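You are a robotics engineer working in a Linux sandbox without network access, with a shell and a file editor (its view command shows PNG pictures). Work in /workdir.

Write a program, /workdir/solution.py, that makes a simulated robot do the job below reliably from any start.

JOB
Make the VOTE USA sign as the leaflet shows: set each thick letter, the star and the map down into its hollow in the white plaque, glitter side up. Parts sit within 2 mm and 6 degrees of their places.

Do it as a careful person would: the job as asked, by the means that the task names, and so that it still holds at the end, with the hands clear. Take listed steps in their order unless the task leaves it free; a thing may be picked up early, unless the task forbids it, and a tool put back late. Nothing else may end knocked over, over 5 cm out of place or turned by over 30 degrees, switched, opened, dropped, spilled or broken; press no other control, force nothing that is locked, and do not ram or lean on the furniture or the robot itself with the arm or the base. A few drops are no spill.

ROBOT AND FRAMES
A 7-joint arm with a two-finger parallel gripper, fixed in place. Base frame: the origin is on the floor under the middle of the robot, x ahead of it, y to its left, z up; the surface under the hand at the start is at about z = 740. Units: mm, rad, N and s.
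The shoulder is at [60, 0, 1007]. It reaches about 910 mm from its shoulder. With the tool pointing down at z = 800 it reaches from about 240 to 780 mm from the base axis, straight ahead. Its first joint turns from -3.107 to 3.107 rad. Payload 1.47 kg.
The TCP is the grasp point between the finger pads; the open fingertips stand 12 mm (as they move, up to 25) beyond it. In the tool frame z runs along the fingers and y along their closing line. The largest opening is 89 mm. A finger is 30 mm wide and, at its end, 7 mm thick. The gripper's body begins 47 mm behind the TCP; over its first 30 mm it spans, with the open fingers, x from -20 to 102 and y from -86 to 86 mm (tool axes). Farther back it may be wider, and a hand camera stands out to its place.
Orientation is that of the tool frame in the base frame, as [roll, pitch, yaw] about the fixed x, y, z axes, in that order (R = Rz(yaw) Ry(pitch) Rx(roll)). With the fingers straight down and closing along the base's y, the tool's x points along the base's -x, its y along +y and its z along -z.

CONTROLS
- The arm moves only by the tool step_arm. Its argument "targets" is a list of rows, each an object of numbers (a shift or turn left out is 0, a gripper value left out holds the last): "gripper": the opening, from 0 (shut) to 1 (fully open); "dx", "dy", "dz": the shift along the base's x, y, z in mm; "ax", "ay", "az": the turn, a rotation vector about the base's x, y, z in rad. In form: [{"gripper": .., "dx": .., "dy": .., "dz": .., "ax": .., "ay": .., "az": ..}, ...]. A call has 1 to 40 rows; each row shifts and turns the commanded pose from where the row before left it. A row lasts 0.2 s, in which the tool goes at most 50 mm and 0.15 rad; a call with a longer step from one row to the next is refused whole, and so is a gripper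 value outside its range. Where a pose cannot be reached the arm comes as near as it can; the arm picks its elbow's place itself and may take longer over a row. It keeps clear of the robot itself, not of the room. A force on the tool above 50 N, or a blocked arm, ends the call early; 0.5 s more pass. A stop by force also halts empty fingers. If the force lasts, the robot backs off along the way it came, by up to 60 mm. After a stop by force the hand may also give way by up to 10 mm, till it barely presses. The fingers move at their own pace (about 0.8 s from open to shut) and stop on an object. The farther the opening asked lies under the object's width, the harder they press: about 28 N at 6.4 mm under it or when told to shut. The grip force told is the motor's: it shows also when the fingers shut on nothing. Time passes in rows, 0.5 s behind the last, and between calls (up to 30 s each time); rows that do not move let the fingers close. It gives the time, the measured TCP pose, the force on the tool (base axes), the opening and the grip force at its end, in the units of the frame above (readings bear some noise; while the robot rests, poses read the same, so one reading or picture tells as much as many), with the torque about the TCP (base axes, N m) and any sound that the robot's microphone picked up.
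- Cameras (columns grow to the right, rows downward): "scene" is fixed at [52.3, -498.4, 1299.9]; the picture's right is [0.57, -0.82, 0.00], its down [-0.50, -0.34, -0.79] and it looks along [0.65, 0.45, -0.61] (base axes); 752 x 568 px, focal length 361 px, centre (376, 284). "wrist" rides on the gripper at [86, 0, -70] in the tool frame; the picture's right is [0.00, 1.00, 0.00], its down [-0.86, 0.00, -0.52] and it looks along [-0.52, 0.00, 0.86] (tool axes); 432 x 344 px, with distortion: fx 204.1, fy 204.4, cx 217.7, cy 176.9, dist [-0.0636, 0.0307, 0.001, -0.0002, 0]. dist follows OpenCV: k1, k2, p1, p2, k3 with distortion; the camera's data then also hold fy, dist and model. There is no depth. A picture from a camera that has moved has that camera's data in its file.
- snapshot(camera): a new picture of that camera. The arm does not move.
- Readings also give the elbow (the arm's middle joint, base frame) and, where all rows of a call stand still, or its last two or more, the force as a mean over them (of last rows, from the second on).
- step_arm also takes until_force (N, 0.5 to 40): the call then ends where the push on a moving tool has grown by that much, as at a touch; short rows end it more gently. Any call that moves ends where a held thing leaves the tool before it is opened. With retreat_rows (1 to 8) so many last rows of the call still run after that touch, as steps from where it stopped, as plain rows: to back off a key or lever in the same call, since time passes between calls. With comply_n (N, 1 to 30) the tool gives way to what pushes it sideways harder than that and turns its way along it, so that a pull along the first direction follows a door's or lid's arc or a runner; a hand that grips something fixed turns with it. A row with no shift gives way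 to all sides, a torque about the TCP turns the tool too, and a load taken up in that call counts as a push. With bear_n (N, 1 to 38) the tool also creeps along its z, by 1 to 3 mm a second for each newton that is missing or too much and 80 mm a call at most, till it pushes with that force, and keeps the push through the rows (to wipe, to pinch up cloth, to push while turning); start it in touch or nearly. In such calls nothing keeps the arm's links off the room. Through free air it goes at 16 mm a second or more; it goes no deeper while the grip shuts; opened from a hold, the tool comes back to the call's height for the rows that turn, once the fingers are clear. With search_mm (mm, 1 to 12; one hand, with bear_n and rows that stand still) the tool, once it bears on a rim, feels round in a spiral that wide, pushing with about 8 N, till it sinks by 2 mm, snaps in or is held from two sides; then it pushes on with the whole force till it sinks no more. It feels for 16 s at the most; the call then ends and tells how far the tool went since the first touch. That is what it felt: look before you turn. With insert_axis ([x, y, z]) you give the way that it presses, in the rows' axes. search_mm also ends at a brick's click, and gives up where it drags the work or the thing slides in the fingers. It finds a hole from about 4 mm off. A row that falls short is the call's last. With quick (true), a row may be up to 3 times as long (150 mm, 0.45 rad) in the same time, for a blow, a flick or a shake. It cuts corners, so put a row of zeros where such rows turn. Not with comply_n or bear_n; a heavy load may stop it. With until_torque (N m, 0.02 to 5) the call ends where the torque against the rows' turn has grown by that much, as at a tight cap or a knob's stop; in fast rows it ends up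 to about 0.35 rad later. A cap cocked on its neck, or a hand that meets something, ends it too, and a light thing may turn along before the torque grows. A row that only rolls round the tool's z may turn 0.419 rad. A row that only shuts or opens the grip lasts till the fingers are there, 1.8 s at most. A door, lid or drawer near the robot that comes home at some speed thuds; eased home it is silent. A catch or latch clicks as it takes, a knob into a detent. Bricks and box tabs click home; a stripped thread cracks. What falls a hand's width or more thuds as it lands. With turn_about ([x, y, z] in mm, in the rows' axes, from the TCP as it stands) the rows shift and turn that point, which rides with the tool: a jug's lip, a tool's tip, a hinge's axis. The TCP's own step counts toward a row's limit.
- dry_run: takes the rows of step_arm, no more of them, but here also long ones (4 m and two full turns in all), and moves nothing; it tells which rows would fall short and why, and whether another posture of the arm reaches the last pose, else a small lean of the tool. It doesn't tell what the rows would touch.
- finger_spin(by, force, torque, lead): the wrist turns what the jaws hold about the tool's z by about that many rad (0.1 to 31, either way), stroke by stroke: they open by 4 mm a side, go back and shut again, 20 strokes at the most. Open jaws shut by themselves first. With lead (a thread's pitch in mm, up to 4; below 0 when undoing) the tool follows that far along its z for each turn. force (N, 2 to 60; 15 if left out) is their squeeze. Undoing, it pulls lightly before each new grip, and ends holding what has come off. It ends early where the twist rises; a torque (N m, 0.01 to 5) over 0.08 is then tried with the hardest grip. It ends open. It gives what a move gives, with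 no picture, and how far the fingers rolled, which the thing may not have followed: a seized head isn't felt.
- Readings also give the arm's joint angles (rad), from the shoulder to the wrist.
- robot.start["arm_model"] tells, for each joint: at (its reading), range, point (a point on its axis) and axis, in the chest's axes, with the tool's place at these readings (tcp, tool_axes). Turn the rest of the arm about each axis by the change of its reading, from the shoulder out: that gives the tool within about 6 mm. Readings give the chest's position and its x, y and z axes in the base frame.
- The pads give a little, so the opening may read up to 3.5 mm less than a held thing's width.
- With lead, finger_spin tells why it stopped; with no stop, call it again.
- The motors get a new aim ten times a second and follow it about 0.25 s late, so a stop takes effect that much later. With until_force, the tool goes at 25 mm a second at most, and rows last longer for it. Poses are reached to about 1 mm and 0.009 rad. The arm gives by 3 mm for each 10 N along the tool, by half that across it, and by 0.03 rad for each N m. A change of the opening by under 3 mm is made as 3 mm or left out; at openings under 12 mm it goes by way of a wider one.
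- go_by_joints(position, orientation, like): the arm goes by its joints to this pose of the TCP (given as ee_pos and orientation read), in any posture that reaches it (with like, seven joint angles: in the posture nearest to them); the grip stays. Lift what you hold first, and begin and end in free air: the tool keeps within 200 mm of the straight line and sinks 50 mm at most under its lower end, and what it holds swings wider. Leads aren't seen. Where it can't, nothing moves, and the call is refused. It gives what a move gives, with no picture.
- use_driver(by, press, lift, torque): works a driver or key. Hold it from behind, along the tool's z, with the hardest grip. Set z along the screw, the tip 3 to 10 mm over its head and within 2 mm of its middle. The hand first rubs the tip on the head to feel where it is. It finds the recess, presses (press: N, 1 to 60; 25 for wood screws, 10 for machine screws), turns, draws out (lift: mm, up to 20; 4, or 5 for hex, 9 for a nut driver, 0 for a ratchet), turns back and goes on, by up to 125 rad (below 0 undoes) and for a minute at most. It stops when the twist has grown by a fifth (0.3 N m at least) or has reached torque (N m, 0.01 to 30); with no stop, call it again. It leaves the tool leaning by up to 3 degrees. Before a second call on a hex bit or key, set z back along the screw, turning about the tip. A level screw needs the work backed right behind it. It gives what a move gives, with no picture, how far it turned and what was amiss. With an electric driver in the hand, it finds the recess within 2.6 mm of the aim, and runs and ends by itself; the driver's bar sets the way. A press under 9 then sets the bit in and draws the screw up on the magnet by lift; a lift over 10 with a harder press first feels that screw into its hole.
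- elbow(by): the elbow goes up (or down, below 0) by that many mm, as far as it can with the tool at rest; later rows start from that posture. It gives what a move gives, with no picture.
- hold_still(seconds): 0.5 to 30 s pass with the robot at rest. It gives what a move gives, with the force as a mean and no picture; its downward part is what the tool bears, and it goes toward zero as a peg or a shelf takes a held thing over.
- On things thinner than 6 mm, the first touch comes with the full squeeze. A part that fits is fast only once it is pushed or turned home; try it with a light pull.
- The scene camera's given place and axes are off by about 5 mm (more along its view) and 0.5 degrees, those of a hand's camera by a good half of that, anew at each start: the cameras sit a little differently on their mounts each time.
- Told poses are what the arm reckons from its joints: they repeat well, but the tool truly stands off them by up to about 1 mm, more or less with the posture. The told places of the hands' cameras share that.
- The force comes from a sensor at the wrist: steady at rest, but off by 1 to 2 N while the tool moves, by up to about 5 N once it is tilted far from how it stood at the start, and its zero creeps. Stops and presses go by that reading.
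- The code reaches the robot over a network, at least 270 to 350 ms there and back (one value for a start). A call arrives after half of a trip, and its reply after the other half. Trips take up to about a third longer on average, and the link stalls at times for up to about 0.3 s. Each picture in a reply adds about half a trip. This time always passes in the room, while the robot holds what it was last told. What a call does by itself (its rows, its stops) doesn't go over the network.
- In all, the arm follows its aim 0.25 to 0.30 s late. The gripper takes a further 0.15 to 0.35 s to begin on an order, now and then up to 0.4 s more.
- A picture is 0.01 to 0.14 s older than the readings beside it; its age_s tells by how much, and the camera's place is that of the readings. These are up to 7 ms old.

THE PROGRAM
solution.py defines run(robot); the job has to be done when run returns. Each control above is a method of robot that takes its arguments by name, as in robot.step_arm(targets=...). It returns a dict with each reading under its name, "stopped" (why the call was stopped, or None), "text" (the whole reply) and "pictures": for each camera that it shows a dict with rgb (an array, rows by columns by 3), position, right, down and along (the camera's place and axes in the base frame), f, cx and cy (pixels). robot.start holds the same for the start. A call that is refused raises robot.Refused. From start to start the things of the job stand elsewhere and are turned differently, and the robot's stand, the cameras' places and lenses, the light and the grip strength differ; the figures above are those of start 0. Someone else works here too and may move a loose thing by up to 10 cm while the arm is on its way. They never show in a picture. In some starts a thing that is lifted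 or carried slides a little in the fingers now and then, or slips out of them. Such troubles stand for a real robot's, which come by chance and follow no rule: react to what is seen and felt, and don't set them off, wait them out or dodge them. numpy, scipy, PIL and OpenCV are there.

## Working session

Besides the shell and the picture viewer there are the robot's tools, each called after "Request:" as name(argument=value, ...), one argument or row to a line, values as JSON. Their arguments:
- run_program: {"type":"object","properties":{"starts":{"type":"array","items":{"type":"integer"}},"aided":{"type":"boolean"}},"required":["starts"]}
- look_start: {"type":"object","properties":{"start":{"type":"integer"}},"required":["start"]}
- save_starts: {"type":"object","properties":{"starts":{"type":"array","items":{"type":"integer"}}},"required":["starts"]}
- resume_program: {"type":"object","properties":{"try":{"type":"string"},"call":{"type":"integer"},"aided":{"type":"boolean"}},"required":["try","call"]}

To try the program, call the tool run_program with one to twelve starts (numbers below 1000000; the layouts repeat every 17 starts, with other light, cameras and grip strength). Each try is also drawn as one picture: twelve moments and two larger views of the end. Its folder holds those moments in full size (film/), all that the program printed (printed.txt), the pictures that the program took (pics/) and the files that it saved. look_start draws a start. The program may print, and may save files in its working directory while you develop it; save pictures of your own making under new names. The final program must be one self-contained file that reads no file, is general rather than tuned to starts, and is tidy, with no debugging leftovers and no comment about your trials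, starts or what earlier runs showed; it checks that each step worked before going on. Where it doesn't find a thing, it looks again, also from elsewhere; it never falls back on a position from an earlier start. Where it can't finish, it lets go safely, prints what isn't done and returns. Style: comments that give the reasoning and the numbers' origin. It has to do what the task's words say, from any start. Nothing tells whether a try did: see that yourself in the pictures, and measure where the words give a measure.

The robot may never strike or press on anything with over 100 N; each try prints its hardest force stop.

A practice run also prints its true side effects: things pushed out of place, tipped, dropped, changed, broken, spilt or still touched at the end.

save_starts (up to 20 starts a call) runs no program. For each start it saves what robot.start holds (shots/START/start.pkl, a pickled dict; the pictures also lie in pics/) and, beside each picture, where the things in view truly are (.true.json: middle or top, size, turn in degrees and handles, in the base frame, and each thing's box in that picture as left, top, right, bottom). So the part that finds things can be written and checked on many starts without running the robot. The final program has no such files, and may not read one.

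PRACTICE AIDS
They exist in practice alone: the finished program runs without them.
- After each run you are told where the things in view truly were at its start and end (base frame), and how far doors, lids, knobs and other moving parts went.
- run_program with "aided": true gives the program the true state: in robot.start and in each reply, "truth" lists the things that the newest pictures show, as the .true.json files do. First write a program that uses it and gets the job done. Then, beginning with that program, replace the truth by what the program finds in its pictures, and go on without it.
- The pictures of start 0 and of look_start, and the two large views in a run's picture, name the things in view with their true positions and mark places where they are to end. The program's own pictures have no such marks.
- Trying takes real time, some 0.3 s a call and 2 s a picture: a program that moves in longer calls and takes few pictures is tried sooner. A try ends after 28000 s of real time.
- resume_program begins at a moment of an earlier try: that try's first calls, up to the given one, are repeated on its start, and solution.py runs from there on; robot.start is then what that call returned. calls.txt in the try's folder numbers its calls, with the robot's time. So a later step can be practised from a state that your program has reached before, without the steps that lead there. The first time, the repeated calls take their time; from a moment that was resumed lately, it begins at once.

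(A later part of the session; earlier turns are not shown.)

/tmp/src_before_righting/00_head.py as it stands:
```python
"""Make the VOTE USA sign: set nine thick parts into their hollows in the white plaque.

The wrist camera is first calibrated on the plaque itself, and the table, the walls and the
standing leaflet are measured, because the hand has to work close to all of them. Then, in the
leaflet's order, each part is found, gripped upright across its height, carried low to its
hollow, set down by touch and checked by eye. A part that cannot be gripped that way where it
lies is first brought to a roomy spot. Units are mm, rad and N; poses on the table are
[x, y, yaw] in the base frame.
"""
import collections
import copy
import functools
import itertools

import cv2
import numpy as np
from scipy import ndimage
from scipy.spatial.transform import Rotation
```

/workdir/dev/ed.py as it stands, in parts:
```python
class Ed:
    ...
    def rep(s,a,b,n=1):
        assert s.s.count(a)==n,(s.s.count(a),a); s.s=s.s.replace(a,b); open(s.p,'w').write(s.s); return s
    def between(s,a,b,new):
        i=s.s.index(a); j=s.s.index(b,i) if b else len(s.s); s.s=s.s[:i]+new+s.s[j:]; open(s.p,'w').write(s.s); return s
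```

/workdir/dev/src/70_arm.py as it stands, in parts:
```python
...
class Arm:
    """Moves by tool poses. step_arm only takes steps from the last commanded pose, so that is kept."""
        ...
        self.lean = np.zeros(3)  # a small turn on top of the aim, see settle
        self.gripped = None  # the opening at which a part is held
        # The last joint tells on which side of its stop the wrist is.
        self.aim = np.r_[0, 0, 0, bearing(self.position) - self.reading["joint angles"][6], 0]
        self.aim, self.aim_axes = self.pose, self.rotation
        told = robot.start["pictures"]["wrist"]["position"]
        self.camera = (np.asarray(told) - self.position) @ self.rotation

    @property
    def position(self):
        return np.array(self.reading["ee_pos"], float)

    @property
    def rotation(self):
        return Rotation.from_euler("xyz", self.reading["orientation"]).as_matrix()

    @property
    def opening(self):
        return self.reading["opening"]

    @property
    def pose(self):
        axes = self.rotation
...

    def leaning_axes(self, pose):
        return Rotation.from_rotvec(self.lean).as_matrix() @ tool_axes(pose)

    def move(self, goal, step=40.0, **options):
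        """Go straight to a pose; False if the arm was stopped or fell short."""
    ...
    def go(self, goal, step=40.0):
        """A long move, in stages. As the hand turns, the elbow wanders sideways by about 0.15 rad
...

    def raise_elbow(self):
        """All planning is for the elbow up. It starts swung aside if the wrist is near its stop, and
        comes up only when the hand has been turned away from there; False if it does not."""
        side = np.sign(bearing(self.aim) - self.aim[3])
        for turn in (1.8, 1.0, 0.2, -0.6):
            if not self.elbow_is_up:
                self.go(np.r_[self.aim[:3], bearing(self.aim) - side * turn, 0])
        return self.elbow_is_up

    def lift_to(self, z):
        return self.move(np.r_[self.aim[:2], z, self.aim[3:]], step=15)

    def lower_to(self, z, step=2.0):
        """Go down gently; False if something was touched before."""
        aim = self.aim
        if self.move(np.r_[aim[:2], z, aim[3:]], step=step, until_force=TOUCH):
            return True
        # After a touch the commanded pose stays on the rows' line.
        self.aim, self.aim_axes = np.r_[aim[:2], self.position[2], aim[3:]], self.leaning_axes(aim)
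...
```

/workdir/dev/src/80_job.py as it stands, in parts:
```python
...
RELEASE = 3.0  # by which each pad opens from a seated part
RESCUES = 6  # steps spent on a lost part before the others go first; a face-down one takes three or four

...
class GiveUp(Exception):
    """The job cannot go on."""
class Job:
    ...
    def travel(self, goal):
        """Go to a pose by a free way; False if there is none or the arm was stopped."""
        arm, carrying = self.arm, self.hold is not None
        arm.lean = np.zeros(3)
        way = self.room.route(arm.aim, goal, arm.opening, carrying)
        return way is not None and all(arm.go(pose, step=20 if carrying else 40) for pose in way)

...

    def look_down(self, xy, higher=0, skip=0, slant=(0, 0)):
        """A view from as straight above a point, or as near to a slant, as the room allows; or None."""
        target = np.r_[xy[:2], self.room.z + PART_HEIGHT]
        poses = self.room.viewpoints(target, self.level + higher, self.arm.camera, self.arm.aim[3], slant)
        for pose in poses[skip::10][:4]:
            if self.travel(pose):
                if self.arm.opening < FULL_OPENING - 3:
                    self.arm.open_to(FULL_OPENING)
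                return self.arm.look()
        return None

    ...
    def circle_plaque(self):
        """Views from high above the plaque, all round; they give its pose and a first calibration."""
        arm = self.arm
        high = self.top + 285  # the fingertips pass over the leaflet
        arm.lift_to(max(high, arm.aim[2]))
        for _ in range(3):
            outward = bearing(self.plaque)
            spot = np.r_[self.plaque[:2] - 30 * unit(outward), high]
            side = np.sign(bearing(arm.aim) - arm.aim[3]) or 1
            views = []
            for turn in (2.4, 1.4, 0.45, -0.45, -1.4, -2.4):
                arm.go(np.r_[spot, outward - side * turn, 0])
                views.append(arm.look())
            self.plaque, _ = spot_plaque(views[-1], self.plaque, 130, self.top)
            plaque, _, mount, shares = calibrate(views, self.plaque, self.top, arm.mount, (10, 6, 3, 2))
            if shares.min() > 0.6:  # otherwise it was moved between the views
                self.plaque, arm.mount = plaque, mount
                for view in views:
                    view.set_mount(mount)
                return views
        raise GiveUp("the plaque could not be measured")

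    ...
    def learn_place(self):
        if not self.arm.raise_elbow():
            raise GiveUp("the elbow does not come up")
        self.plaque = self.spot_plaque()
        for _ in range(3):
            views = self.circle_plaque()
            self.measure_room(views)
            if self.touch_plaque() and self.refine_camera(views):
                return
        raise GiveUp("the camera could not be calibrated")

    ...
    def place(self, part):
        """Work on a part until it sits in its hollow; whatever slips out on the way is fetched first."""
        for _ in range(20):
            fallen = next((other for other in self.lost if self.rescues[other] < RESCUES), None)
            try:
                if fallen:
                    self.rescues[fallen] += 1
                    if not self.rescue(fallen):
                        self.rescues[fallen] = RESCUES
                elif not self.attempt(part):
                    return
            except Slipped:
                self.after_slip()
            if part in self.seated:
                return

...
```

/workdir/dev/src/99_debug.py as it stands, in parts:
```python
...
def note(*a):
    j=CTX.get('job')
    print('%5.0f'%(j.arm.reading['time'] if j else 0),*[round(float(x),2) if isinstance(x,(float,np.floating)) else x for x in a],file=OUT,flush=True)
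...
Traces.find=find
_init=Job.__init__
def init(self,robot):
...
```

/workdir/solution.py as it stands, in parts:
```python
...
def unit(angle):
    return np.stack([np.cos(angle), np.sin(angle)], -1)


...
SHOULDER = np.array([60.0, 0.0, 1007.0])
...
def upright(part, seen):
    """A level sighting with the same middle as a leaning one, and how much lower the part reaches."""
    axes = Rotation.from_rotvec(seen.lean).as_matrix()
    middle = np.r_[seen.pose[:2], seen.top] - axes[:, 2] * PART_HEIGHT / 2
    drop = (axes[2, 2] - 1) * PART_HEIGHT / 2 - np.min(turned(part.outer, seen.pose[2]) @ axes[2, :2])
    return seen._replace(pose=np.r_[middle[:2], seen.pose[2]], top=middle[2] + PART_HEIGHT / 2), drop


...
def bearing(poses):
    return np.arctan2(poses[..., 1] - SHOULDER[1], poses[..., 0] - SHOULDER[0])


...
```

```bash
cd /workdir/dev; cat > /tmp/e.py <<'E'
from ed import Ed
e=Ed('70_arm.py')
e.rep('''    def leaning_axes(self, pose):''','''    @property
    def is_twisted(self):
        """The shoulder's first and third joint can turn against each other while the upper arm stands
        upright. Far gone, they hold the elbow aside."""
        return abs(self.reading["joint angles"][2]) > 1.3

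    def leaning_axes(self, pose):''')
e.between('''    def raise_elbow(self):''','''    def lift_to(self, z):''','''    def raise_elbow(self):
        """All planning is for the elbow up. It starts swung aside if the wrist is near its stop, and
        comes up only when the hand has been turned away from there."""
        side = np.sign(bearing(self.aim) - self.aim[3])
        for turn in (1.8, 1.0, 0.2):
            if not self.elbow_is_up:
                self.go(np.r_[self.aim[:3], bearing(self.aim) - side * turn, 0])

    def untwist(self):
        """Bring the third joint back to zero, with the tool staying where it is."""
        joints = np.array(self.reading["joint angles"])
        like = [bearing(self.aim), 0, 0, joints[3], 0, joints[5], bearing(self.aim) - self.aim[3]]
        with contextlib.suppress(self.robot.Refused):  # the work can mostly go on without it
            self.reading = self.robot.go_by_joints(
                position=self.reading["ee_pos"], orientation=self.reading["orientation"], like=list(map(float, like)))
            self.aim, self.aim_axes = self.pose, self.rotation

''')
e=Ed('00_head.py'); e.rep('import copy\n','import contextlib\nimport copy\n')
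e=Ed('80_job.py')
e.rep('''    def look_down(self, xy''','''    def straighten(self):
        """Undo a twist of the shoulder, high over the plaque. With the hand 480 mm out the upper arm
        stands upright, so that nothing but the shoulder has to move."""
        arm, outward = self.arm, bearing(self.plaque)
        spot = np.r_[SHOULDER[:2] + 480 * unit(outward), self.top + OVER_LEAFLET, outward, 0]
        if arm.is_twisted and (self.travel(spot) if self.room else arm.go(spot)):
            arm.untwist()

    def look_down(self, xy''')
e.rep('''        high = self.top + 285  # the fingertips pass over the leaflet
        arm.lift_to(max(high, arm.aim[2]))
        for _ in range(3):
''','''        high = self.top + OVER_LEAFLET
        arm.lift_to(max(high, arm.aim[2]))
        for _ in range(3):
            self.straighten()
''')
e.rep('''        if not self.arm.raise_elbow():
            raise GiveUp("the elbow does not come up")
''','''        self.arm.raise_elbow()
''')
e.rep('''            fallen = next((other for other in self.lost if self.rescues[other] < RESCUES), None)
''','''            self.straighten()
            fallen = next((other for other in self.lost if self.rescues[other] < RESCUES), None)
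''')
e.rep('''RESCUES = 6''','''OVER_LEAFLET = 285.0  # TCP over the plaque at which the fingertips pass over the leaflet
RESCUES = 6''')
e=Ed('99_debug.py')
e.rep('''_init=Job.__init__''','''_ut=Arm.untwist
def untwist(self):
    a=np.round(self.reading['joint angles'],2); p=self.pose; _ut(self); note('STOP UNTWIST',a,np.round(self.reading['joint angles'],2),self.pose-p)
Arm.untwist=untwist
_init=Job.__init__''')
E
PYTHONPATH=. python3 /tmp/e.py; cat ed.py; sh build.sh; grep -n "untwist\|straighten" ../solution.py
```

```text
class Ed:
    def __init__(s,n): s.p='/workdir/dev/src/'+n; s.s=open(s.p).read()
    def rep(s,a,b,n=1):
        assert s.s.count(a)==n,(s.s.count(a),a); s.s=s.s.replace(a,b); open(s.p,'w').write(s.s); return s
    def between(s,a,b,new):
        i=s.s.index(a); j=s.s.index(b,i) if b else len(s.s); s.s=s.s[:i]+new+s.s[j:]; open(s.p,'w').write(s.s); return s
1211:    def untwist(self):
1315:    def straighten(self):
1321:            arm.untwist()
1370:            self.straighten()
2005:            self.straighten()
2131:_ut=Arm.untwist
2132:def untwist(self):
2134:Arm.untwist=untwist
```

```bash
cd /workdir/runs; for r in 031_start10 031_start13; do echo == $r; grep -v '#' $r/notes.txt | grep -E 'DROP|FALLEN|BODY|rescue|retrieve|catch|turn_up|move_neighbour|SLIP|END|is_seated|Error' | cut -c1-170 | head -70; done
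```

```text
== 031_start10
  169 DROP V rim [257.33 406.01]
  195 FALLEN V ([253.0, 401.0, 757.0], -55.0, 30) (251 397 755 y306 l40 s0.84)
  236    catch V V True
  248    retrieve V True
  248    rescue V True
  301    is_seated V True
  330 DROP O rim [306.86 531.93]
  361 FALLEN O ([307.0, 541.0, 759.0], 23.0, 36) (305 543 759 y6 l40 s0.89)
  382    catch O O True
  399    retrieve O True
  399    rescue O True
  452    is_seated O True
  484 DROP T rim [471.94 321.37]
  510 FALLEN T ([488.0, 270.0, 748.0], 148.0, 180)
  510 BODY T 130 4 ([488.0, 270.0, 748.0], 180) -> [490. 270. 750.] 170 s0.69
  553 BODY T 25 5 ([488.0, 270.0, 748.0], 180) -> [489. 270. 749.] 178 s0.74
  583    catch T T True
  598 STOP lower_to/turn_up/fetch [ 0.2  -0.5   6.97 -0.   -0.  ] [0.5, -1.8, 0.3] 40.0 stopped in row 35: the force on the tool changed by as much as was asked; the comm
  602    turn_up T True
  602    rescue T True
  622 FALLEN T ([516.0, 242.0, 751.0], 41.0, 90)
  622 BODY T 130 4 ([516.0, 242.0, 751.0], 90) -> [516. 242. 752.] 88 s0.55
  665 BODY T 25 5 ([516.0, 242.0, 751.0], 90) -> [516. 242. 752.] 92 s0.57
  690    catch T slab True
  701 STOP lower_to/turn_up/fetch [ 0.56 -0.9  24.67  0.    0.  ] [0.7, 0.3, 0.5] 15.9 stopped in row 27: the force on the tool changed by as much as was asked; the comma
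  719    turn_up T True
  719    rescue T True
  732    rescue T True
  782    is_seated T True
  812 DROP E rim [444.42 291.5 ]
  829    rescue E True
  879    is_seated E True
  914 DROP U rim [495.24 339.94]
  938 FALLEN U ([511.0, 333.0, 757.0], 65.0, 90)
  938 BODY U 130 4 ([511.0, 333.0, 757.0], 90) -> [513. 330. 759.] 73 s0.52
  985 BODY U 25 5 ([511.0, 333.0, 757.0], 90) -> [511. 332. 757.] 91 s0.53
 1009    catch U slab True
 1018 STOP lower_to/turn_up/fetch [ 1.19 -0.88 23.07  0.   -0.  ] [-0.1, 0.0, 0.9] 15.9 stopped in row 28: the force on the tool changed by as much as was asked; the comm
 1037    turn_up U True
 1037    rescue U True
 1055 FALLEN U ([526.0, 254.0, 757.0], 43.0, 90)
 1055 BODY U 130 4 ([526.0, 254.0, 757.0], 90) -> [526. 254. 757.] 85 s0.52
 1099 BODY U 25 5 ([526.0, 254.0, 757.0], 90) -> [527. 254. 757.] 88 s0.55
 1126    catch U slab True
 1136 STOP lower_to/turn_up/fetch [ 0.5   0.   22.07  0.    0.  ] [0.3, -0.3, 1.2] 15.9 stopped in row 27: the force on the tool changed by as much as was asked; the comm
 1155    turn_up U True
 1155    rescue U True
 1169    rescue U True
 1220    is_seated U True
 1250 DROP S rim [330.48 330.84]
 1267    rescue S True
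 1320    is_seated S True
 1381 DROP A rim [503.18 360.91]
 1404 FALLEN A ([515.0, 382.0, 754.0], -19.0, 139)
 1404 BODY A 130 4 ([515.0, 382.0, 754.0], 139) -> [516. 382. 755.] 138 s0.55
 1446 BODY A 25 5 ([515.0, 382.0, 754.0], 139) -> [516. 381. 755.] 140 s0.52
 1453    catch A A False
 1453    turn_up A False
 1453    move_neighbour A False
 1514 FALLEN A ([515.0, 382.0, 754.0], -19.0, 139)
 1514 BODY A 130 4 ([515.0, 382.0, 754.0], 139) -> [497. 325. 755.] 96 s0.33
 1557 BODY A 25 5 ([515.0, 382.0, 754.0], 139) -> [512. 356. 766.] 102 s0.27
 1573 FALLEN A ([515.0, 382.0, 754.0], -19.0, 139)
 1573 BODY A 130 4 ([515.0, 382.0, 754.0], 139) -> [440. 448. 755.] 123 s0.34
 1624 BODY A 25 5 ([515.0, 382.0, 754.0], 139) -> [458. 475. 756.] 103 s0.34
 1640 FALLEN A ([515.0, 382.0, 754.0], -19.0, 139)
 1640 BODY A 130 4 ([515.0, 382.0, 754.0], 139) -> [477. 409. 762.] 119 s0.27
 1688 BODY A 25 5 ([515.0, 382.0, 754.0], 139) -> [507. 397. 757.] 104 s0.34
 1688    rescue A False
 1768 DROP star loose [548.3 104. ]
== 031_start13
  201 DROP V rim [318.45 364.52]
  229 FALLEN V ([316.0, 360.0, 757.0], -60.0, 31) (314 358 755 y300 l40 s0.84)
  271    catch V V True
  275 SLIP V lift_to/set_down/put_away [407.6  190.6  810.7    0.52  -0.01] 17.7 stopped in row 3: the held thing left the tool; the commanded pose is now the measured on
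  306 FALLEN V ([444.0, 206.0, 752.0], -50.0, 90)
  306 BODY V 130 4 ([444.0, 206.0, 752.0], 90) -> [445. 208. 752.] 89 s0.58
  350 BODY V 25 5 ([444.0, 206.0, 752.0], 90) -> [444. 207. 753.] 90 s0.53
  380    catch V slab True
  390 STOP lower_to/turn_up/fetch [-0.89  1.02 31.67 -0.    0.  ] [-0.1, 0.0, 0.6] 16.0 stopped in row 24: the force on the tool changed by as much as was asked; the comm
  408    turn_up V True
  408    rescue V True
  422    rescue V True
  493    is_seated V True
  522 DROP O rim [343.27 412.5 ]
  548 FALLEN O ([335.0, 420.0, 758.0], 42.0, 32) (331 423 759 y6 l40 s0.87)
  567    catch O O True
  582    retrieve O True
  582    rescue O True
  647    is_seated O True
  678 DROP T seated [387.14 414.23]
  704 FALLEN T ([376.0, 400.0, 766.0], -69.0, 0) (375 401 765 y294 l0 s0.76)
  724    catch T T True
  727 SLIP T go/travel/set_down [399.9  188.7  834.     0.51   0.  ] 0.0 stopped in row 12: the held thing left the tool; the commanded pose is now the measured one
  743    rescue T True
  793    is_seated T True
  832 SLIP E go/travel/insert [557.2  243.6  810.3    2.25  -0.  ] 0.0 stopped in row 13: the held thing left the tool; the commanded pose is now the measured one
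  849    rescue E True
  903    is_seated E True
  927 DROP U seated [526.89 319.25]
  952 FALLEN U ([530.0, 305.0, 769.0], -31.0, 19) (531 305 765 y324 l0 s0.79)
  968    catch U U True
  982    retrieve U True
  982    rescue U True
 1036    is_seated U True
 1079 DROP S rim [334.4  413.43]
 1103 FALLEN S ([331.0, 415.0, 758.0], -12.0, 35) (327 419 753 y162 l40 s0.88)
 1127    catch S S True
 1146    retrieve S True
 1146    rescue S True
 1202    is_seated S True
 1284 DROP A loose [640.37 156.23]
 1308 FALLEN A ([624.0, 132.0, 760.0], -37.0, 90)
 1308 BODY A 130 4 ([624.0, 132.0, 760.0], 90) -> [624. 133. 761.] 92 s0.54
 1371 BODY A 25 5 ([624.0, 132.0, 760.0], 90) -> [624. 133. 761.] 90 s0.54
 1392    catch A slab True
 1401 STOP lower_to/turn_up/fetch [-1.29  0.52 30.47  0.    0.  ] [0.1, -0.1, -0.3] 16.0 stopped in row 25: the force on the tool changed by as much as was asked; the com
 1419    turn_up A True
 1419    rescue A True
 1432    rescue A True
 1494    is_seated A True
 1536 DROP star loose [636.55 158.86]
 1559 FALLEN star ([638.0, 162.0, 764.0], 175.0, 0)
 1559 BODY star 130 4 ([638.0, 162.0, 764.0], 0) -> [545. 227. 764.] 109 s0.29
 1594 BODY star 25 5 ([638.0, 162.0, 764.0], 0) -> [553. 245. 772.] 93 s0.21
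 1608    rescue star True
 1625 FALLEN star ([638.0, 162.0, 764.0], 175.0, 0)
 1625 BODY star 130 4 ([638.0, 162.0, 764.0], 0) -> [583. 259. 764.] 122 s0.28
 1660 BODY star 25 5 ([638.0, 162.0, 764.0], 0) -> [561. 252. 771.] 87 s0.21
 1675    rescue star True
 1692 FALLEN star ([638.0, 162.0, 764.0], 175.0, 0)
 1692 BODY star 130 4 ([638.0, 162.0, 764.0], 0) -> [578. 259. 775.] 70 s0.28
 1723 BODY star 25 5 ([638.0, 162.0, 764.0], 0) -> [554. 245. 772.] 92 s0.21
 1737    rescue star True
 1754 FALLEN star ([638.0, 162.0, 764.0], 175.0, 0)
 1754 BODY star 130 4 ([638.0, 162.0, 764.0], 0) -> [577. 252. 764.] 123 s0.29
 1788 BODY star 25 5 ([638.0, 162.0, 764.0], 0) -> [562. 253. 772.] 90 s0.22
 1802    rescue star True
 1819 FALLEN star ([638.0, 162.0, 764.0], 175.0, 0)
 1819 BODY star 130 4 ([638.0, 162.0, 764.0], 0) -> [580. 256. 764.] 58 s0.29
 1851 BODY star 25 5 ([638.0, 162.0, 764.0], 0) -> [559. 249. 771.] 91 s0.22
```

```bash
cd /workdir/dev; cat src/50_parts.py src/55_fallen.py; sed -n '/^ 1536/,/^ 1625/p' ../runs/031_start13/notes.txt | cut -c1-170 | head -60
```

```text
# ---------------------------------------------------------------- seeing parts

PART_STEP = 0.06  # the least step in face_image that counts as an edge

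# pose and top are those of the middle of the part's top face, lean is its rotation vector.
Sighting = collections.namedtuple("Sighting", "pose top share lean", defaults=[np.zeros(3)])

LEANS = [np.zeros(3)] + [at_height(slope * unit(angle), 0) for slope, count in ((0.35, 8), (0.7, 14))
                         for angle in np.arange(count) * 2 * np.pi / count]


class Hold(collections.namedtuple("Hold", "part origin heading opening")):
    """origin: the middle of the held part's underside, in the tool frame. heading: its yaw less the tool's."""

    def top_face(self, view):
        """The part's x, y, yaw and top at the time of this view."""
        position, rotation, _ = view.hand
        x, y, z = position + rotation @ self.origin
        return np.array([x, y, yaw_of(rotation) + self.heading, z + PART_HEIGHT])


@functools.lru_cache(16)
def part_contrast(view, gold):
    """An image that is high on a part's top. Ratios of colours take out the camera's colour cast.

    The star and the map are hardly more coloured than the table; they stand out by being brighter
    than their own sides and the shade round their feet.
    """
    r, g, b = np.log(view.rgb + 20).transpose(2, 0, 1)
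    return r + g / 2 - b if gold else 2 * r - g


def match_parts(view, parts, centre, half, top, res):
    """For each part the grid, scores and yaws of Grid.match round this centre."""
    grid = Grid(centre, half + 40, res, top)
    rises = {gold: grid.rises(view, part_contrast(view, gold), 0.1)[0] for gold in (True, False)}
    near = np.linalg.norm(grid.xy - centre[:2], axis=-1) <= half
    matches = {}
    for part in parts:
        score, yaw = grid.match(rises[part.gold], part, part.yaws)
        matches[part] = score * near, yaw
    return grid, matches


def face_image(view, part, x):
    """Linear light that is 1 on the top of a part at x (see draw_level), with the sparkle cut off.

    For gold, so much blue is taken away that the grey table and the letter's sides go to zero.
    """
    light = (view.rgb / 255) ** 2.2
    image = light[..., :2].mean(-1)
    points, normals = part.edge(2.0)
    if part.gold:
        around = draw_level(view, np.vstack([points + k * normals for k in (3, 6, 9)]), x)[None]
        grey = np.median((sample(image, around) + 1e-3) / (sample(light[..., 2], around) + 1e-3))
        image = image - 1.1 * grey * light[..., 2]
    face = np.median(sample(image, draw_level(view, points - 2.5 * normals, x)[None]))
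    return np.float32(np.minimum(image / max(face, 2e-3), 1.1))


def fit_part(views, part, pose, top, play=0.01, reaches=(4, 2, 1.5)):
    """Fit a part's top face. Its height may change by about play per pixel of error."""
    points, normals = part.edge(1.0)
    guess = np.r_[pose, top]
    shots = [(view, face_image(view, part, guess), points, normals) for view in views]
    x, counts = fit_outline(shots, draw_level, guess, [20, 20, part.turns, play], reaches, PART_STEP)
    return Sighting(x[:3], x[3], np.min(counts[:, 1] / np.maximum(counts[:, 0], len(points) / 2)))


def fit_hold(views, hold):
    """The hold as these views show it: a part shifts as the pads shut, and may slide on the way.

    Across the pads and in yaw it has little play. Against the plaque only the near edges of a pale
    part show, which makes it seem 0.7 mm farther from the camera than it is.
    """
    part = hold.part
    points, normals = part.edge(1.0)

    def top_face(view, change):
        return hold.top_face(view) + np.r_[turned(change, yaw_of(view.hand[1])), 0]

    shots = [(view, face_image(view, part, hold.top_face(view)), points, normals) for view in views]
    change, counts = fit_outline(shots, lambda view, p, x: draw_level(view, p, top_face(view, x)),
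                                 np.zeros(3), [2, 0.3, 0.02 * part.turns], (4, 2, 1.5), PART_STEP)
    if counts[:, 1].sum() < 0.3 * counts[:, 0].sum():
        return hold
    rotation = views[-1].hand[1]
    shift = turned([change[0] + (0 if part.gold else 0.7), change[1], 0], yaw_of(rotation))
    return hold._replace(origin=hold.origin + shift @ rotation, heading=hold.heading + change[2])


def match_fallen(views, part, grid):
    """Grid.match over several views. The pale parts are darker than the plaque but lighter than
    its hollows, so for them only lines count."""
    if not part.gold:
        return grid.match_lines(2 * grid.lines(views, 0.15), part, part.yaws)
    rises, seen = zip(*(grid.rises(view, part_contrast(view, True), 0.1) for view in views))
    return grid.match(np.sum(rises, 0) / (np.sum(seen, 0)[..., None] + 0.3), part, part.yaws)


def spot_fallen(views, part, centre, z, things):
    """Sightings, the likeliest first, of a part that has fallen on one of the things; z is the table's.

    The middle of its top is then between 6 mm (leaning) and 28 mm (on seated letters) higher than
    on the table. Where a level outline matches only roughly, leaning ones are tried.
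    """
    def best_of(centre, half, leans, count):
        found = []
        for top, lean in itertools.product(z + PART_HEIGHT + np.arange(6, 29, 5.5), leans):
            grid = Grid(centre, half + part.radius, 1.5, top, lean)
            score, yaw = match_fallen(views, part, grid)
            score *= np.linalg.norm(grid.xy - centre[:2], axis=-1) < half
            for shape, pose, below in things:  # it cannot lie within them
                score *= (shape.distance(grid.xy, pose) > 3) | (grid.points[..., 2] > below + 8)
            for _ in range(count):
                at = np.unravel_index(np.argmax(score), score.shape)
                found.append(Sighting(np.r_[grid.xy[at], yaw[at]], grid.points[at][2], score[at], lean))
                score[np.linalg.norm(grid.xy - grid.xy[at], axis=-1) < 18] = 0
        found.sort(key=lambda seen: -seen.share)
        return [seen for k, seen in enumerate(found)
                if all(np.linalg.norm(seen.pose[:2] - better.pose[:2]) > 18 for better in found[:k])][:count]

    found = best_of(centre, 130, LEANS[:1], 4)
    if found[0].share < 0.75:
        found = [best_of(rough.pose, 12, LEANS, 1)[0] for rough in found]
    return sorted((seen for seen in found if seen.share > (0.65 if part.gold else 0.5)), key=lambda seen: -seen.share)


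def upright(part, seen):
    """A level sighting with the same middle as a leaning one, and how much lower the part reaches."""
    axes = Rotation.from_rotvec(seen.lean).as_matrix()
    middle = np.r_[seen.pose[:2], seen.top] - axes[:, 2] * PART_HEIGHT / 2
    drop = (axes[2, 2] - 1) * PART_HEIGHT / 2 - np.min(turned(part.outer, seen.pose[2]) @ axes[2, :2])
    return seen._replace(pose=np.r_[middle[:2], seen.pose[2]], top=middle[2] + PART_HEIGHT / 2), drop


# ---------------------------------------------------------------- seeing overturned parts
# A part that slips out over an edge may end on a side or face down, and its sides and back are
# dark and glossy. So its whole body is fitted to several views, by trying many poses.

# The columns of axes are the part's own; the third points out of its glitter side.
Body = collections.namedtuple("Body", "middle axes score")

# Stands in for a part on its side; it is so long that it can only be gripped by its faces.
SLAB = Part("slab", (0, 0), mirrored("50,8 50,-8"))


@functools.cache
def prism(part, step):
    """Points round both faces of a part, from its middle, and the normals of its sides there."""
    points, normals = part.edge(step)
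    return (np.float32(np.vstack([at_height(points, side * PART_HEIGHT / 2) for side in (1, -1)])),
            np.float32(np.tile(at_height(normals, 0), (2, 1))))


class Traces:
    """What some views show round a point besides the known things, laid out on a level grid of 1 mm."""

    def __init__(self, views, centre, room, things):
        self.z = np.float32(room.z + 12)
        self.grid = Grid(centre, 200, 1.0, self.z)
        self.corner = np.float32(self.grid.xy[0, 0])
        self.free = (room.gap(self.grid.points) > 5) & (room.inset(self.grid.xy) > 5)
        floor = np.full(self.free.shape, room.z, np.float32)
        for shape, pose, top in sorted(things, key=lambda thing: thing[2]):
            cv2.fillPoly(floor, self.cells([placed(shape.outer, pose)]), float(top))
            cv2.fillPoly(floor, self.cells([placed(hole, pose) for hole in shape.holes]), float(top - HOLLOW_DEPTH))
        self.floor = cv2.erode(floor, np.ones((4, 4)))  # a part may stand right against an edge
        self.eyes = np.float32([view.position for view in views])
        self.layers = np.float32([self.lay_out(view, room, things) for view in views])

    def cells(self, loops):
        return [np.int32(np.round(loop - self.corner)) for loop in loops]

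    def flat(self, eye, points):
        """Where points appear on the grid's plane."""
        return eye[:2] + (points[..., :2] - eye[:2]) * ((eye[2] - self.z) / (eye[2] - points[..., 2:]))

    def read(self, image, xy):
        column, row = np.moveaxis(np.clip(np.int32(xy - self.corner + 0.5), 0, len(image) - 1), -1, 0)
        return image.reshape(len(image) ** 2, -1)[row * len(image) + column]

    def lay_out(self, view, room, things):
        """Layers: Grid.lines (two), where these count, and how yellow and how dark it is."""
        eye, pixels = view.position, view.project(self.grid.points)
        seen = view.sees(pixels) & (room.inset(self.flat(eye, self.grid.points + [0, 0, 12])) > 3)
        edges, bodies = np.uint8(~seen), np.uint8(~seen)
        if room.leaflet is not None:
            sheet = leaning(np.array([[-2, 0], [1, 0], [1, 1], [-2, 1]]) * [LEAFLET_SIZE[0] / 2 + 3, 103] - [0, 3])
            for mask in (edges, bodies):
                cv2.fillPoly(mask, self.cells([self.flat(eye, placed(sheet, room.leaflet) + [0, 0, room.z])]), 1)
        for shape, pose, top in things:
            for depth in (0, PART_HEIGHT / 2, PART_HEIGHT):
                loops = self.cells([self.flat(eye, at_height(placed(loop, pose), top - depth))
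                                    for loop in [shape.outer] + (shape.holes if depth == 0 else [])])
                cv2.polylines(bodies, loops, True, 1, 7)
                cv2.fillPoly(bodies, loops[1:] if shape is PLAQUE else loops[:1], 1)
                cv2.polylines(edges, loops, True, 1, 3)
        lines = self.grid.lines([view], 0.15) * (1 - edges)
        r, g, b = cv2.GaussianBlur(np.log(sample(view.rgb, pixels).clip(0) + 20), (0, 0), 1).transpose(2, 0, 1)
        yellow, dark = (np.clip((image - np.median(image[bodies == 0])) / 0.3, 0, 1) - 0.5
                        for image in ((r + g) / 2 - b, -b))
        return np.stack([lines.real, lines.imag, 1 - edges, yellow * (1 - bodies), dark * (1 - bodies)], -1)

    def blurred(self, blur):
        """The layers with lines that are wider but as strong, so that a rough pose still meets them."""
        layers = self.layers.copy()
        for layer in layers:
            lines = cv2.GaussianBlur(layer[..., :2], (0, 0), blur) * np.hypot(1, blur / 1.2)
            layer[..., :2] = lines / np.maximum(np.linalg.norm(lines, axis=-1, keepdims=True), 1)
        return layers

    def score(self, layers, part, axes, xy, step):
        """Let a part come down in these attitudes at these places: its middles, and how well they fit."""
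        points, normals = prism(part, step)
        face = np.sign(points[:, 2])
        turn = axes.transpose(0, 2, 1)
        points, tangents, normals = points @ turn, np.cross(normals, np.float32([0, 0, 1])) @ turn, normals @ turn
        middles = np.c_[xy, np.max(self.read(self.floor, points[..., :2] + xy[:, None])[..., 0] - points[..., 2], 1)]
        points += middles[:, None]
        fit, length, colour = 0, 1, 0
        for eye, layer in zip(self.eyes, layers):
            rays = points - eye
            facing = face * (np.sum((eye - middles) * axes[..., 2], 1) / np.linalg.norm(eye - middles, axis=1))[:, None]
            x, y = np.moveaxis(tangents[..., :2] - tangents[..., 2:] * rays[..., :2] / rays[..., 2:], -1, 0)
            size = x * x + y * y + 1e-4
            cos, sin = (y * y - x * x) / size, -2 * x * y / size
            # The far face's edge shows only along the sides that face the camera, and faintly.
            weight = np.sqrt(size) * np.where(facing > 0, 1, np.float32(0.5) * (np.sum(normals * rays, -1) < 0))
            found = self.read(layer, self.flat(eye, points))
            agree = weight * (found[..., 0] * cos + found[..., 1] * sin)
            # Edges that all run one way count less: any long straight line would give those.
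            fit += agree.sum(1) - 0.4 * np.hypot(np.sum(agree * cos, 1), np.sum(agree * sin, 1))
            length += np.sum(weight * (0.3 + 0.7 * found[..., 2]), 1)
            if part.gold:
                found = self.read(layer, self.flat(eye, points - 3 * normals))
                yellow = np.where(face > 0, found[..., 3], -found[..., 3].clip(0))
                colour += np.mean(facing.clip(0) * yellow + 0.5 * found[..., 4], 1)
        return middles, fit / length + colour / len(layers)

    def find(self, part, half, ruled_out=()):
        """The Body that fits best within half of the grid's middle, by trial and selection."""
        lines, dark = np.linalg.norm(self.layers[..., :2], axis=-1), self.layers[..., 4]
        odd = cv2.GaussianBlur(np.mean(lines * (dark != 0) * (dark + 0.5 if part.gold else 1), 0), (0, 0), 10)
        xy, odd = self.grid.xy.reshape(-1, 2), np.float64(odd * self.free).ravel() ** 2 + 1e-12
        odd *= np.linalg.norm(xy - xy.mean(0), axis=1) < half
        for place in ruled_out:
            odd *= np.where(np.linalg.norm(xy - place, axis=1) < 25, 1e-6, 1)
        rng, count = np.random.default_rng(0), 30000 + 1000 * half
        xy = np.float32(rng.choice(xy, count, p=odd / odd.sum()))
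        # It lies on a face or stands on a side, or leans away from that.
        slopes = rng.choice([0, np.pi / 2, np.pi], count) + rng.choice([0, 0.5], count) * rng.normal(size=count)
        yaws, rolls = rng.uniform(0, 2 * np.pi, (2, count))
        turns = Rotation.from_euler("ZXZ", np.c_[yaws, slopes, rolls])
        for keep, spread in zip((1500, 800, 400, 200, 100, 40, 20, 10, 1), (3, 2.5, 2, 1.5, 1, 0.7, 0.4, 0.2, 0.2)):
            axes, layers = np.float32(turns.as_matrix()), self.blurred(min(spread, 2.5))
            batches = [self.score(layers, part, axes[k:k + 2000], xy[k:k + 2000], 3 + 2 * spread)
                       for k in range(0, len(xy), 2000)]
            middles, scores = map(np.concatenate, zip(*batches))
            order = np.argsort(-scores)
            kinds = np.round(np.c_[xy / 8, 2 * axes[..., 2], 1.5 * axes[..., 0]])  # of near twins one is kept
            best = order[np.sort(np.unique(kinds[order], axis=0, return_index=True)[1])[:keep]]
            parents = np.repeat(best, int(450 / keep ** 0.5))
            stray = spread * rng.normal(size=(len(parents), 6)) * (np.diff(parents, prepend=-1) == 0)[:, None]
            # Most parts have the same outline when turned over, so that is tried now and then.
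            over = np.pi * np.eye(2, 3)[rng.integers(2, size=len(parents))] * (stray[:, :1] > spread)
            turns = Rotation.from_rotvec(0.05 * stray[:, 1:4]) * turns[parents] * Rotation.from_rotvec(over)
            xy = np.float32(xy[parents] + 0.7 * stray[:, 4:])
        return Body(middles[best[0]], axes[best[0]], scores[best[0]])


def is_standing(body):
    return abs(body.axes[2, 2]) < 0.6


def stand_in(part, body):
    """A level shape, and a Sighting of it, for which the grips on this body can be planned."""
    normal = body.axes[:, 2]
    if is_standing(body):
        points = prism(part, 2)[0] @ body.axes.T + body.middle
        top = points[:, 2].max()
        pose = np.r_[points[points[:, 2] > top - 15, :2].mean(0), np.arctan2(normal[0], -normal[1])]
        return SLAB, Sighting(pose, top - 4, body.score)
    side = np.sign(normal[2])
    lean = Rotation.align_vectors([side * normal], [[0, 0, 1]])[0]
    x, y, _ = lean.inv().apply(side * body.axes[:, 0])
    pose = np.r_[body.middle[:2], np.arctan2(y, x)]
    return part if side > 0 else part.back, Sighting(pose, body.middle[2] + PART_HEIGHT / 2, body.score, lean.as_rotvec())
 1536 DROP star loose [636.55 158.86]
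 1549 #146 look_down/review_plaque/rescue [408.3  386.6  982.7   -0.78   0.25]
 1552 #147 look_down/rescue/place [637.8  204.3  862.4   -0.79   0.25]
 1552    recognise (2, 'star0.65 map0.68')
 1555 #148 look_down/rescue/place [592.7  249.5  862.5   -0.79   0.25]
 1555    recognise (1, 'star0.83 map0.76')
 1557 #149 look_down/rescue/place [547.7  204.5  862.1   -0.79   0.25]
 1557    recognise (2, 'star0.43 map0.76')
 1559 #150 look_down/rescue/place [593.   160.   862.9   -0.79   0.25]
 1559    recognise (2, 'star0.76 map0.46')
 1559 FALLEN star ([638.0, 162.0, 764.0], 175.0, 0)
 1559 BODY star 130 4 ([638.0, 162.0, 764.0], 0) -> [545. 227. 764.] 109 s0.29
 1577 #151 look_down/examine/fetch [526.3  213.   832.5   -0.78   0.  ]
 1580 #152 look_down/examine/fetch [536.3  292.5  832.3   -0.26  -0.01]
 1585 #153 look_down/examine/fetch [483.5  253.   832.4    0.79  -0.  ]
 1590 #154 look_down/examine/fetch [517.7  166.5  832.6    2.36  -0.  ]
 1594 #155 look_down/examine/fetch [568.9  137.2  833.     2.62   0.24]
 1594 BODY star 25 5 ([638.0, 162.0, 764.0], 0) -> [553. 245. 772.] 93 s0.21
 1605 #156 look_down/search/rescue [560.4  -12.4  932.     0.26   0.26]
 1605    recognise (0, '')
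 1608 #157 look_down/search/rescue [659.4   88.3  930.7    0.26   0.26]
 1608    recognise (1, 'star0.79 map0.67')
 1608    rescue star True
 1614 #158 look_down/review_plaque/rescue [391.7  323.5  981.2    0.26   0.26]
 1618 #159 look_down/rescue/place [612.3  151.9  861.1    0.26   0.26]
 1618    recognise (1, 'star0.71 map0.72')
 1620 #160 look_down/rescue/place [567.7  197.9  861.1    0.26   0.26]
 1620    recognise (1, 'star0.86 map0.71')
 1623 #161 look_down/rescue/place [522.3  151.8  861.6    0.26   0.26]
 1623    recognise (2, 'star0.58 map0.68')
 1625 #162 look_down/rescue/place [567.5  107.1  861.2    0.26   0.26]
```

Request:
run_program(
  starts=[5,11,1063,1070,66,122],
)

```text
start 5: the program ran to its end; ended at 1026 s after 593 calls; force stops 0; side effects: none; picture: runs/038_start5/film.png
truly, at the start (base frame, mm): sign plaque middle [178.0, 378.0, 749.0], turned -53.0 degrees; thick v letter middle [553.0, 123.0, 748.0], turned -68.0 degrees; thick o letter middle [470.0, 169.0, 748.0], turned -128.0 degrees; thick t letter middle [659.0, 260.0, 748.0], turned -70.0 degrees; thick e letter middle [680.0, 343.0, 748.0], turned -150.0 degrees; thick u letter middle [386.0, 326.0, 748.0], turned 37.0 degrees; thick s letter middle [641.0, 176.0, 748.0], turned -139.0 degrees; thick a letter middle [431.0, 284.0, 748.0], turned -132.0 degrees; thick red star middle [443.0, 81.0, 748.0], turned -117.0 degrees; thick glitter map inlay middle [386.0, 199.0, 748.0], turned -40.0 degrees
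truly, at the end (base frame, mm): sign plaque middle [178.0, 378.0, 749.0], turned -53.0 degrees; thick v letter middle [144.0, 476.0, 760.0], turned -53.0 degrees; thick o letter middle [175.0, 435.0, 760.0], turned -151.0 degrees; thick t letter middle [205.0, 395.0, 760.0], turned -53.0 degrees; thick e letter middle [230.0, 362.0, 760.0], turned -54.0 degrees; thick u letter middle [95.0, 435.0, 760.0], turned -53.0 degrees; thick s letter middle [121.0, 401.0, 760.0], turned -53.0 degrees; thick a letter middle [150.0, 362.0, 760.0], turned -53.0 degrees; thick red star middle [261.0, 322.0, 760.0], turned -53.0 degrees; thick glitter map inlay middle [199.0, 298.0, 760.0], turned -53.0 degrees; thumb nut middle [-1.0, 552.0, 746.0], turned -45.0 degrees; clamp frame middle [46.0, 668.0, 757.0], turned -43.0 degrees; thumb nut middle [-56.0, 579.0, 746.0], turned -45.0 degrees; frame rest middle [46.0, 668.0, 746.0], turned -45.0 degrees; sign leaflet middle [447.0, 509.0, 873.0], turned -44.0 degrees; thumb nut middle [-83.0, 634.0, 746.0], turned -45.0 degrees
All nine parts sit in their hollows.

start 11: the program ran to its end; ended at 1023 s after 596 calls; force stops 0; side effects: none; picture: runs/038_start11/film.png
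truly, at the start (base frame, mm): sign plaque middle [479.0, 234.0, 749.0], turned -42.0 degrees; thick v letter middle [594.0, 72.0, 748.0], turned 90.0 degrees; thick o letter middle [513.0, -38.0, 748.0], turned -18.0 degrees; thick t letter middle [345.0, 160.0, 748.0], turned -91.0 degrees; thick e letter middle [715.0, -42.0, 748.0], turned -116.0 degrees; thick u letter middle [463.0, 31.0, 748.0], turned -30.0 degrees; thick s letter middle [659.0, 113.0, 748.0], turned -174.0 degrees; thick a letter middle [418.0, 98.0, 748.0], turned 38.0 degrees; thick red star middle [783.0, 101.0, 748.0], turned 9.0 degrees; thick glitter map inlay middle [598.0, -82.0, 748.0], turned 116.0 degrees
truly, at the end (base frame, mm): sign plaque middle [431.0, 256.0, 749.0], turned -42.0 degrees; thick v letter middle [380.0, 345.0, 760.0], turned -42.0 degrees; thick o letter middle [418.0, 311.0, 760.0], turned -175.0 degrees; thick t letter middle [454.0, 279.0, 760.0], turned -41.0 degrees; thick e letter middle [486.0, 251.0, 760.0], turned -41.0 degrees; thick u letter middle [338.0, 296.0, 760.0], turned -41.0 degrees; thick s letter middle [371.0, 268.0, 760.0], turned -42.0 degrees; thick a letter middle [407.0, 235.0, 760.0], turned -42.0 degrees; thick red star middle [524.0, 218.0, 760.0], turned -42.0 degrees; thick glitter map inlay middle [467.0, 182.0, 760.0], turned -42.0 degrees; sign leaflet middle [603.0, 382.0, 873.0], turned -44.0 degrees; thumb nut middle [141.0, 411.0, 746.0], turned -45.0 degrees; clamp frame middle [187.0, 527.0, 757.0], turned -43.0 degrees; frame rest middle [187.0, 527.0, 746.0], turned -45.0 degrees; thumb nut middle [86.0, 438.0, 746.0], turned -45.0 degrees; thumb nut middle [59.0, 493.0, 746.0], turned -45.0 degrees
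All nine parts sit in their hollows.

start 1063: the program ran to its end; ended at 982 s after 586 calls; force stops 0; side effects: none; picture: runs/038_start1063/film.png
truly, at the start (base frame, mm): sign plaque middle [463.0, 365.0, 749.0], turned -31.0 degrees; thick v letter middle [787.0, 33.0, 748.0], turned 108.0 degrees; thick o letter middle [643.0, 12.0, 748.0], turned -6.0 degrees; thick t letter middle [866.0, 123.0, 748.0], turned 27.0 degrees; thick e letter middle [575.0, 64.0, 748.0], turned -122.0 degrees; thick u letter middle [660.0, 217.0, 748.0], turned 142.0 degrees; thick s letter middle [470.0, 163.0, 748.0], turned 120.0 degrees; thick a letter middle [633.0, 149.0, 748.0], turned -101.0 degrees; thick red star middle [716.0, 91.0, 748.0], turned -129.0 degrees; thick glitter map inlay middle [757.0, 163.0, 748.0], turned -49.0 degrees
truly, at the end (base frame, mm): sign plaque middle [463.0, 365.0, 749.0], turned -31.0 degrees; thick v letter middle [395.0, 443.0, 760.0], turned -31.0 degrees; thick o letter middle [439.0, 417.0, 760.0], turned -6.0 degrees; thick t letter middle [481.0, 391.0, 760.0], turned -31.0 degrees; thick e letter middle [517.0, 370.0, 760.0], turned -31.0 degrees; thick u letter middle [364.0, 387.0, 760.0], turned -31.0 degrees; thick s letter middle [401.0, 365.0, 760.0], turned 149.0 degrees; thick a letter middle [443.0, 339.0, 760.0], turned -31.0 degrees; thick red star middle [561.0, 344.0, 760.0], turned -30.0 degrees; thick glitter map inlay middle [511.0, 298.0, 760.0], turned -31.0 degrees; sign leaflet middle [731.0, 395.0, 873.0], turned -44.0 degrees; thumb nut middle [212.0, 481.0, 746.0], turned -45.0 degrees; clamp frame middle [258.0, 597.0, 757.0], turned -43.0 degrees; frame rest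 middle [258.0, 597.0, 746.0], turned -45.0 degrees; thumb nut middle [156.0, 508.0, 746.0], turned -45.0 degrees
All nine parts sit in their hollows.

start 1070: the program ran to its end; ended at 916 s after 499 calls; force stops 0; side effects: none; picture: runs/038_start1070/film.png
truly, at the start (base frame, mm): sign plaque middle [349.0, 386.0, 749.0], turned -64.0 degrees; thick v letter middle [546.0, 72.0, 748.0], turned 118.0 degrees; thick o letter middle [687.0, 182.0, 748.0], turned 112.0 degrees; thick t letter middle [425.0, 167.0, 748.0], turned -95.0 degrees; thick e letter middle [750.0, 281.0, 748.0], turned -57.0 degrees; thick u letter middle [466.0, 114.0, 748.0], turned 178.0 degrees; thick s letter middle [575.0, 217.0, 748.0], turned 26.0 degrees; thick a letter middle [634.0, 137.0, 748.0], turned 144.0 degrees; thick red star middle [517.0, 7.0, 748.0], turned 124.0 degrees; thick glitter map inlay middle [481.0, 238.0, 748.0], turned 56.0 degrees
truly, at the end (base frame, mm): sign plaque middle [264.0, 436.0, 749.0], turned -64.0 degrees; thick v letter middle [250.0, 538.0, 760.0], turned -64.0 degrees; thick o letter middle [273.0, 492.0, 760.0], turned 77.0 degrees; thick t letter middle [294.0, 448.0, 760.0], turned -64.0 degrees; thick e letter middle [312.0, 410.0, 760.0], turned -64.0 degrees; thick u letter middle [193.0, 509.0, 760.0], turned -64.0 degrees; thick s letter middle [212.0, 469.0, 760.0], turned 115.0 degrees; thick a letter middle [234.0, 425.0, 760.0], turned -64.0 degrees; thick red star middle [335.0, 364.0, 760.0], turned -64.0 degrees; thick glitter map inlay middle [268.0, 354.0, 760.0], turned -64.0 degrees; thumb nut middle [70.0, 552.0, 746.0], turned -45.0 degrees; clamp frame middle [117.0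, 668.0, 757.0], turned -43.0 degrees; frame rest middle [117.0, 668.0, 746.0], turned -45.0 degrees; thumb nut middle [15.0, 579.0, 746.0], turned -45.0 degrees; thumb nut middle [-12.0, 634.0, 746.0], turned -45.0 degrees; sign leaflet middle [570.0, 479.0, 873.0], turned -45.0 degrees
All nine parts sit in their hollows.

start 66: the program ran to its end; ended at 726 s after 427 calls; force stops 0; side effects: none; picture: runs/038_start66/film.png
truly, at the start (base frame, mm): sign plaque middle [497.0, 342.0, 749.0], turned -43.0 degrees; thick v letter middle [804.0, 70.0, 748.0], turned 99.0 degrees; thick o letter middle [650.0, 40.0, 748.0], turned -9.0 degrees; thick t letter middle [696.0, 211.0, 748.0], turned -59.0 degrees; thick e letter middle [469.0, 159.0, 748.0], turned 29.0 degrees; thick u letter middle [709.0, 0.0, 748.0], turned -130.0 degrees; thick s letter middle [606.0, 171.0, 748.0], turned -35.0 degrees; thick a letter middle [552.0, 102.0, 748.0], turned -145.0 degrees; thick red star middle [727.0, 106.0, 748.0], turned -85.0 degrees; thick glitter map inlay middle [866.0, 129.0, 748.0], turned 44.0 degrees; sign leaflet middle [725.0, 404.0, 873.0], turned -44.0 degrees
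truly, at the end (base frame, mm): sign plaque middle [497.0, 342.0, 749.0], turned -43.0 degrees; thick v letter middle [448.0, 433.0, 760.0], turned -43.0 degrees; thick o letter middle [485.0, 398.0, 760.0], turned 159.0 degrees; thick t letter middle [521.0, 365.0, 760.0], turned -42.0 degrees; thick e letter middle [552.0, 337.0, 760.0], turned -43.0 degrees; thick u letter middle [405.0, 384.0, 760.0], turned -43.0 degrees; thick s letter middle [437.0, 355.0, 760.0], turned -43.0 degrees; thick a letter middle [473.0, 322.0, 760.0], turned -43.0 degrees; thick red star middle [589.0, 301.0, 760.0], turned -43.0 degrees; thick glitter map inlay middle [532.0, 268.0, 760.0], turned -43.0 degrees; sign leaflet middle [725.0, 404.0, 873.0], turned -44.0 degrees; thumb nut middle [212.0, 481.0, 746.0], turned -45.0 degrees; clamp frame middle [258.0, 597.0, 757.0], turned -43.0 degrees; frame rest middle [258.0, 597.0, 746.0], turned -45.0 degrees; thumb nut middle [156.0, 508.0, 746.0], turned -45.0 degrees; thumb nut middle [130.0, 564.0, 746.0], turned -45.0 degrees
All nine parts sit in their hollows.

start 122: the program ran to its end; ended at 1192 s after 706 calls; force stops 0; side effects: none; picture: runs/038_start122/film.png
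truly, at the start (base frame, mm): sign plaque middle [327.0, 485.0, 749.0], turned -49.0 degrees; thick v letter middle [679.0, 193.0, 748.0], turned -15.0 degrees; thick o letter middle [506.0, 266.0, 748.0], turned -40.0 degrees; thick t letter middle [260.0, 381.0, 748.0], turned -168.0 degrees; thick e letter middle [552.0, 123.0, 748.0], turned 128.0 degrees; thick u letter middle [549.0, 326.0, 748.0], turned 12.0 degrees; thick s letter middle [459.0, 350.0, 748.0], turned 9.0 degrees; thick a letter middle [416.0, 256.0, 748.0], turned 3.0 degrees; thick glitter map inlay middle [572.0, 214.0, 748.0], turned -53.0 degrees; door middle [192.0, -405.0, 999.0], turned to 0.0 degrees (shut 0.0, open 100.0)
truly, at the end (base frame, mm): sign plaque middle [327.0, 483.0, 749.0], turned -49.0 degrees; thick v letter middle [287.0, 579.0, 760.0], turned -49.0 degrees; thick o letter middle [320.0, 540.0, 760.0], turned -60.0 degrees; thick t letter middle [352.0, 503.0, 760.0], turned -49.0 degrees; thick e letter middle [380.0, 471.0, 760.0], turned -49.0 degrees; thick u letter middle [239.0, 534.0, 760.0], turned -49.0 degrees; thick s letter middle [268.0, 503.0, 760.0], turned 131.0 degrees; thick a letter middle [301.0, 466.0, 760.0], turned -49.0 degrees; thick red star middle [414.0, 433.0, 760.0], turned -50.0 degrees; thick glitter map inlay middle [353.0, 405.0, 760.0], turned -48.0 degrees; sign leaflet middle [604.0, 518.0, 873.0], turned -47.0 degrees; clamp frame middle [117.0, 739.0, 757.0], turned -43.0 degrees
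truly, parts that move: door turns from 0 (shut) to 100 (open) degrees: 0 at the start, 0 to 0 on the way, 0 at the end
All nine parts sit in their hollows.
```

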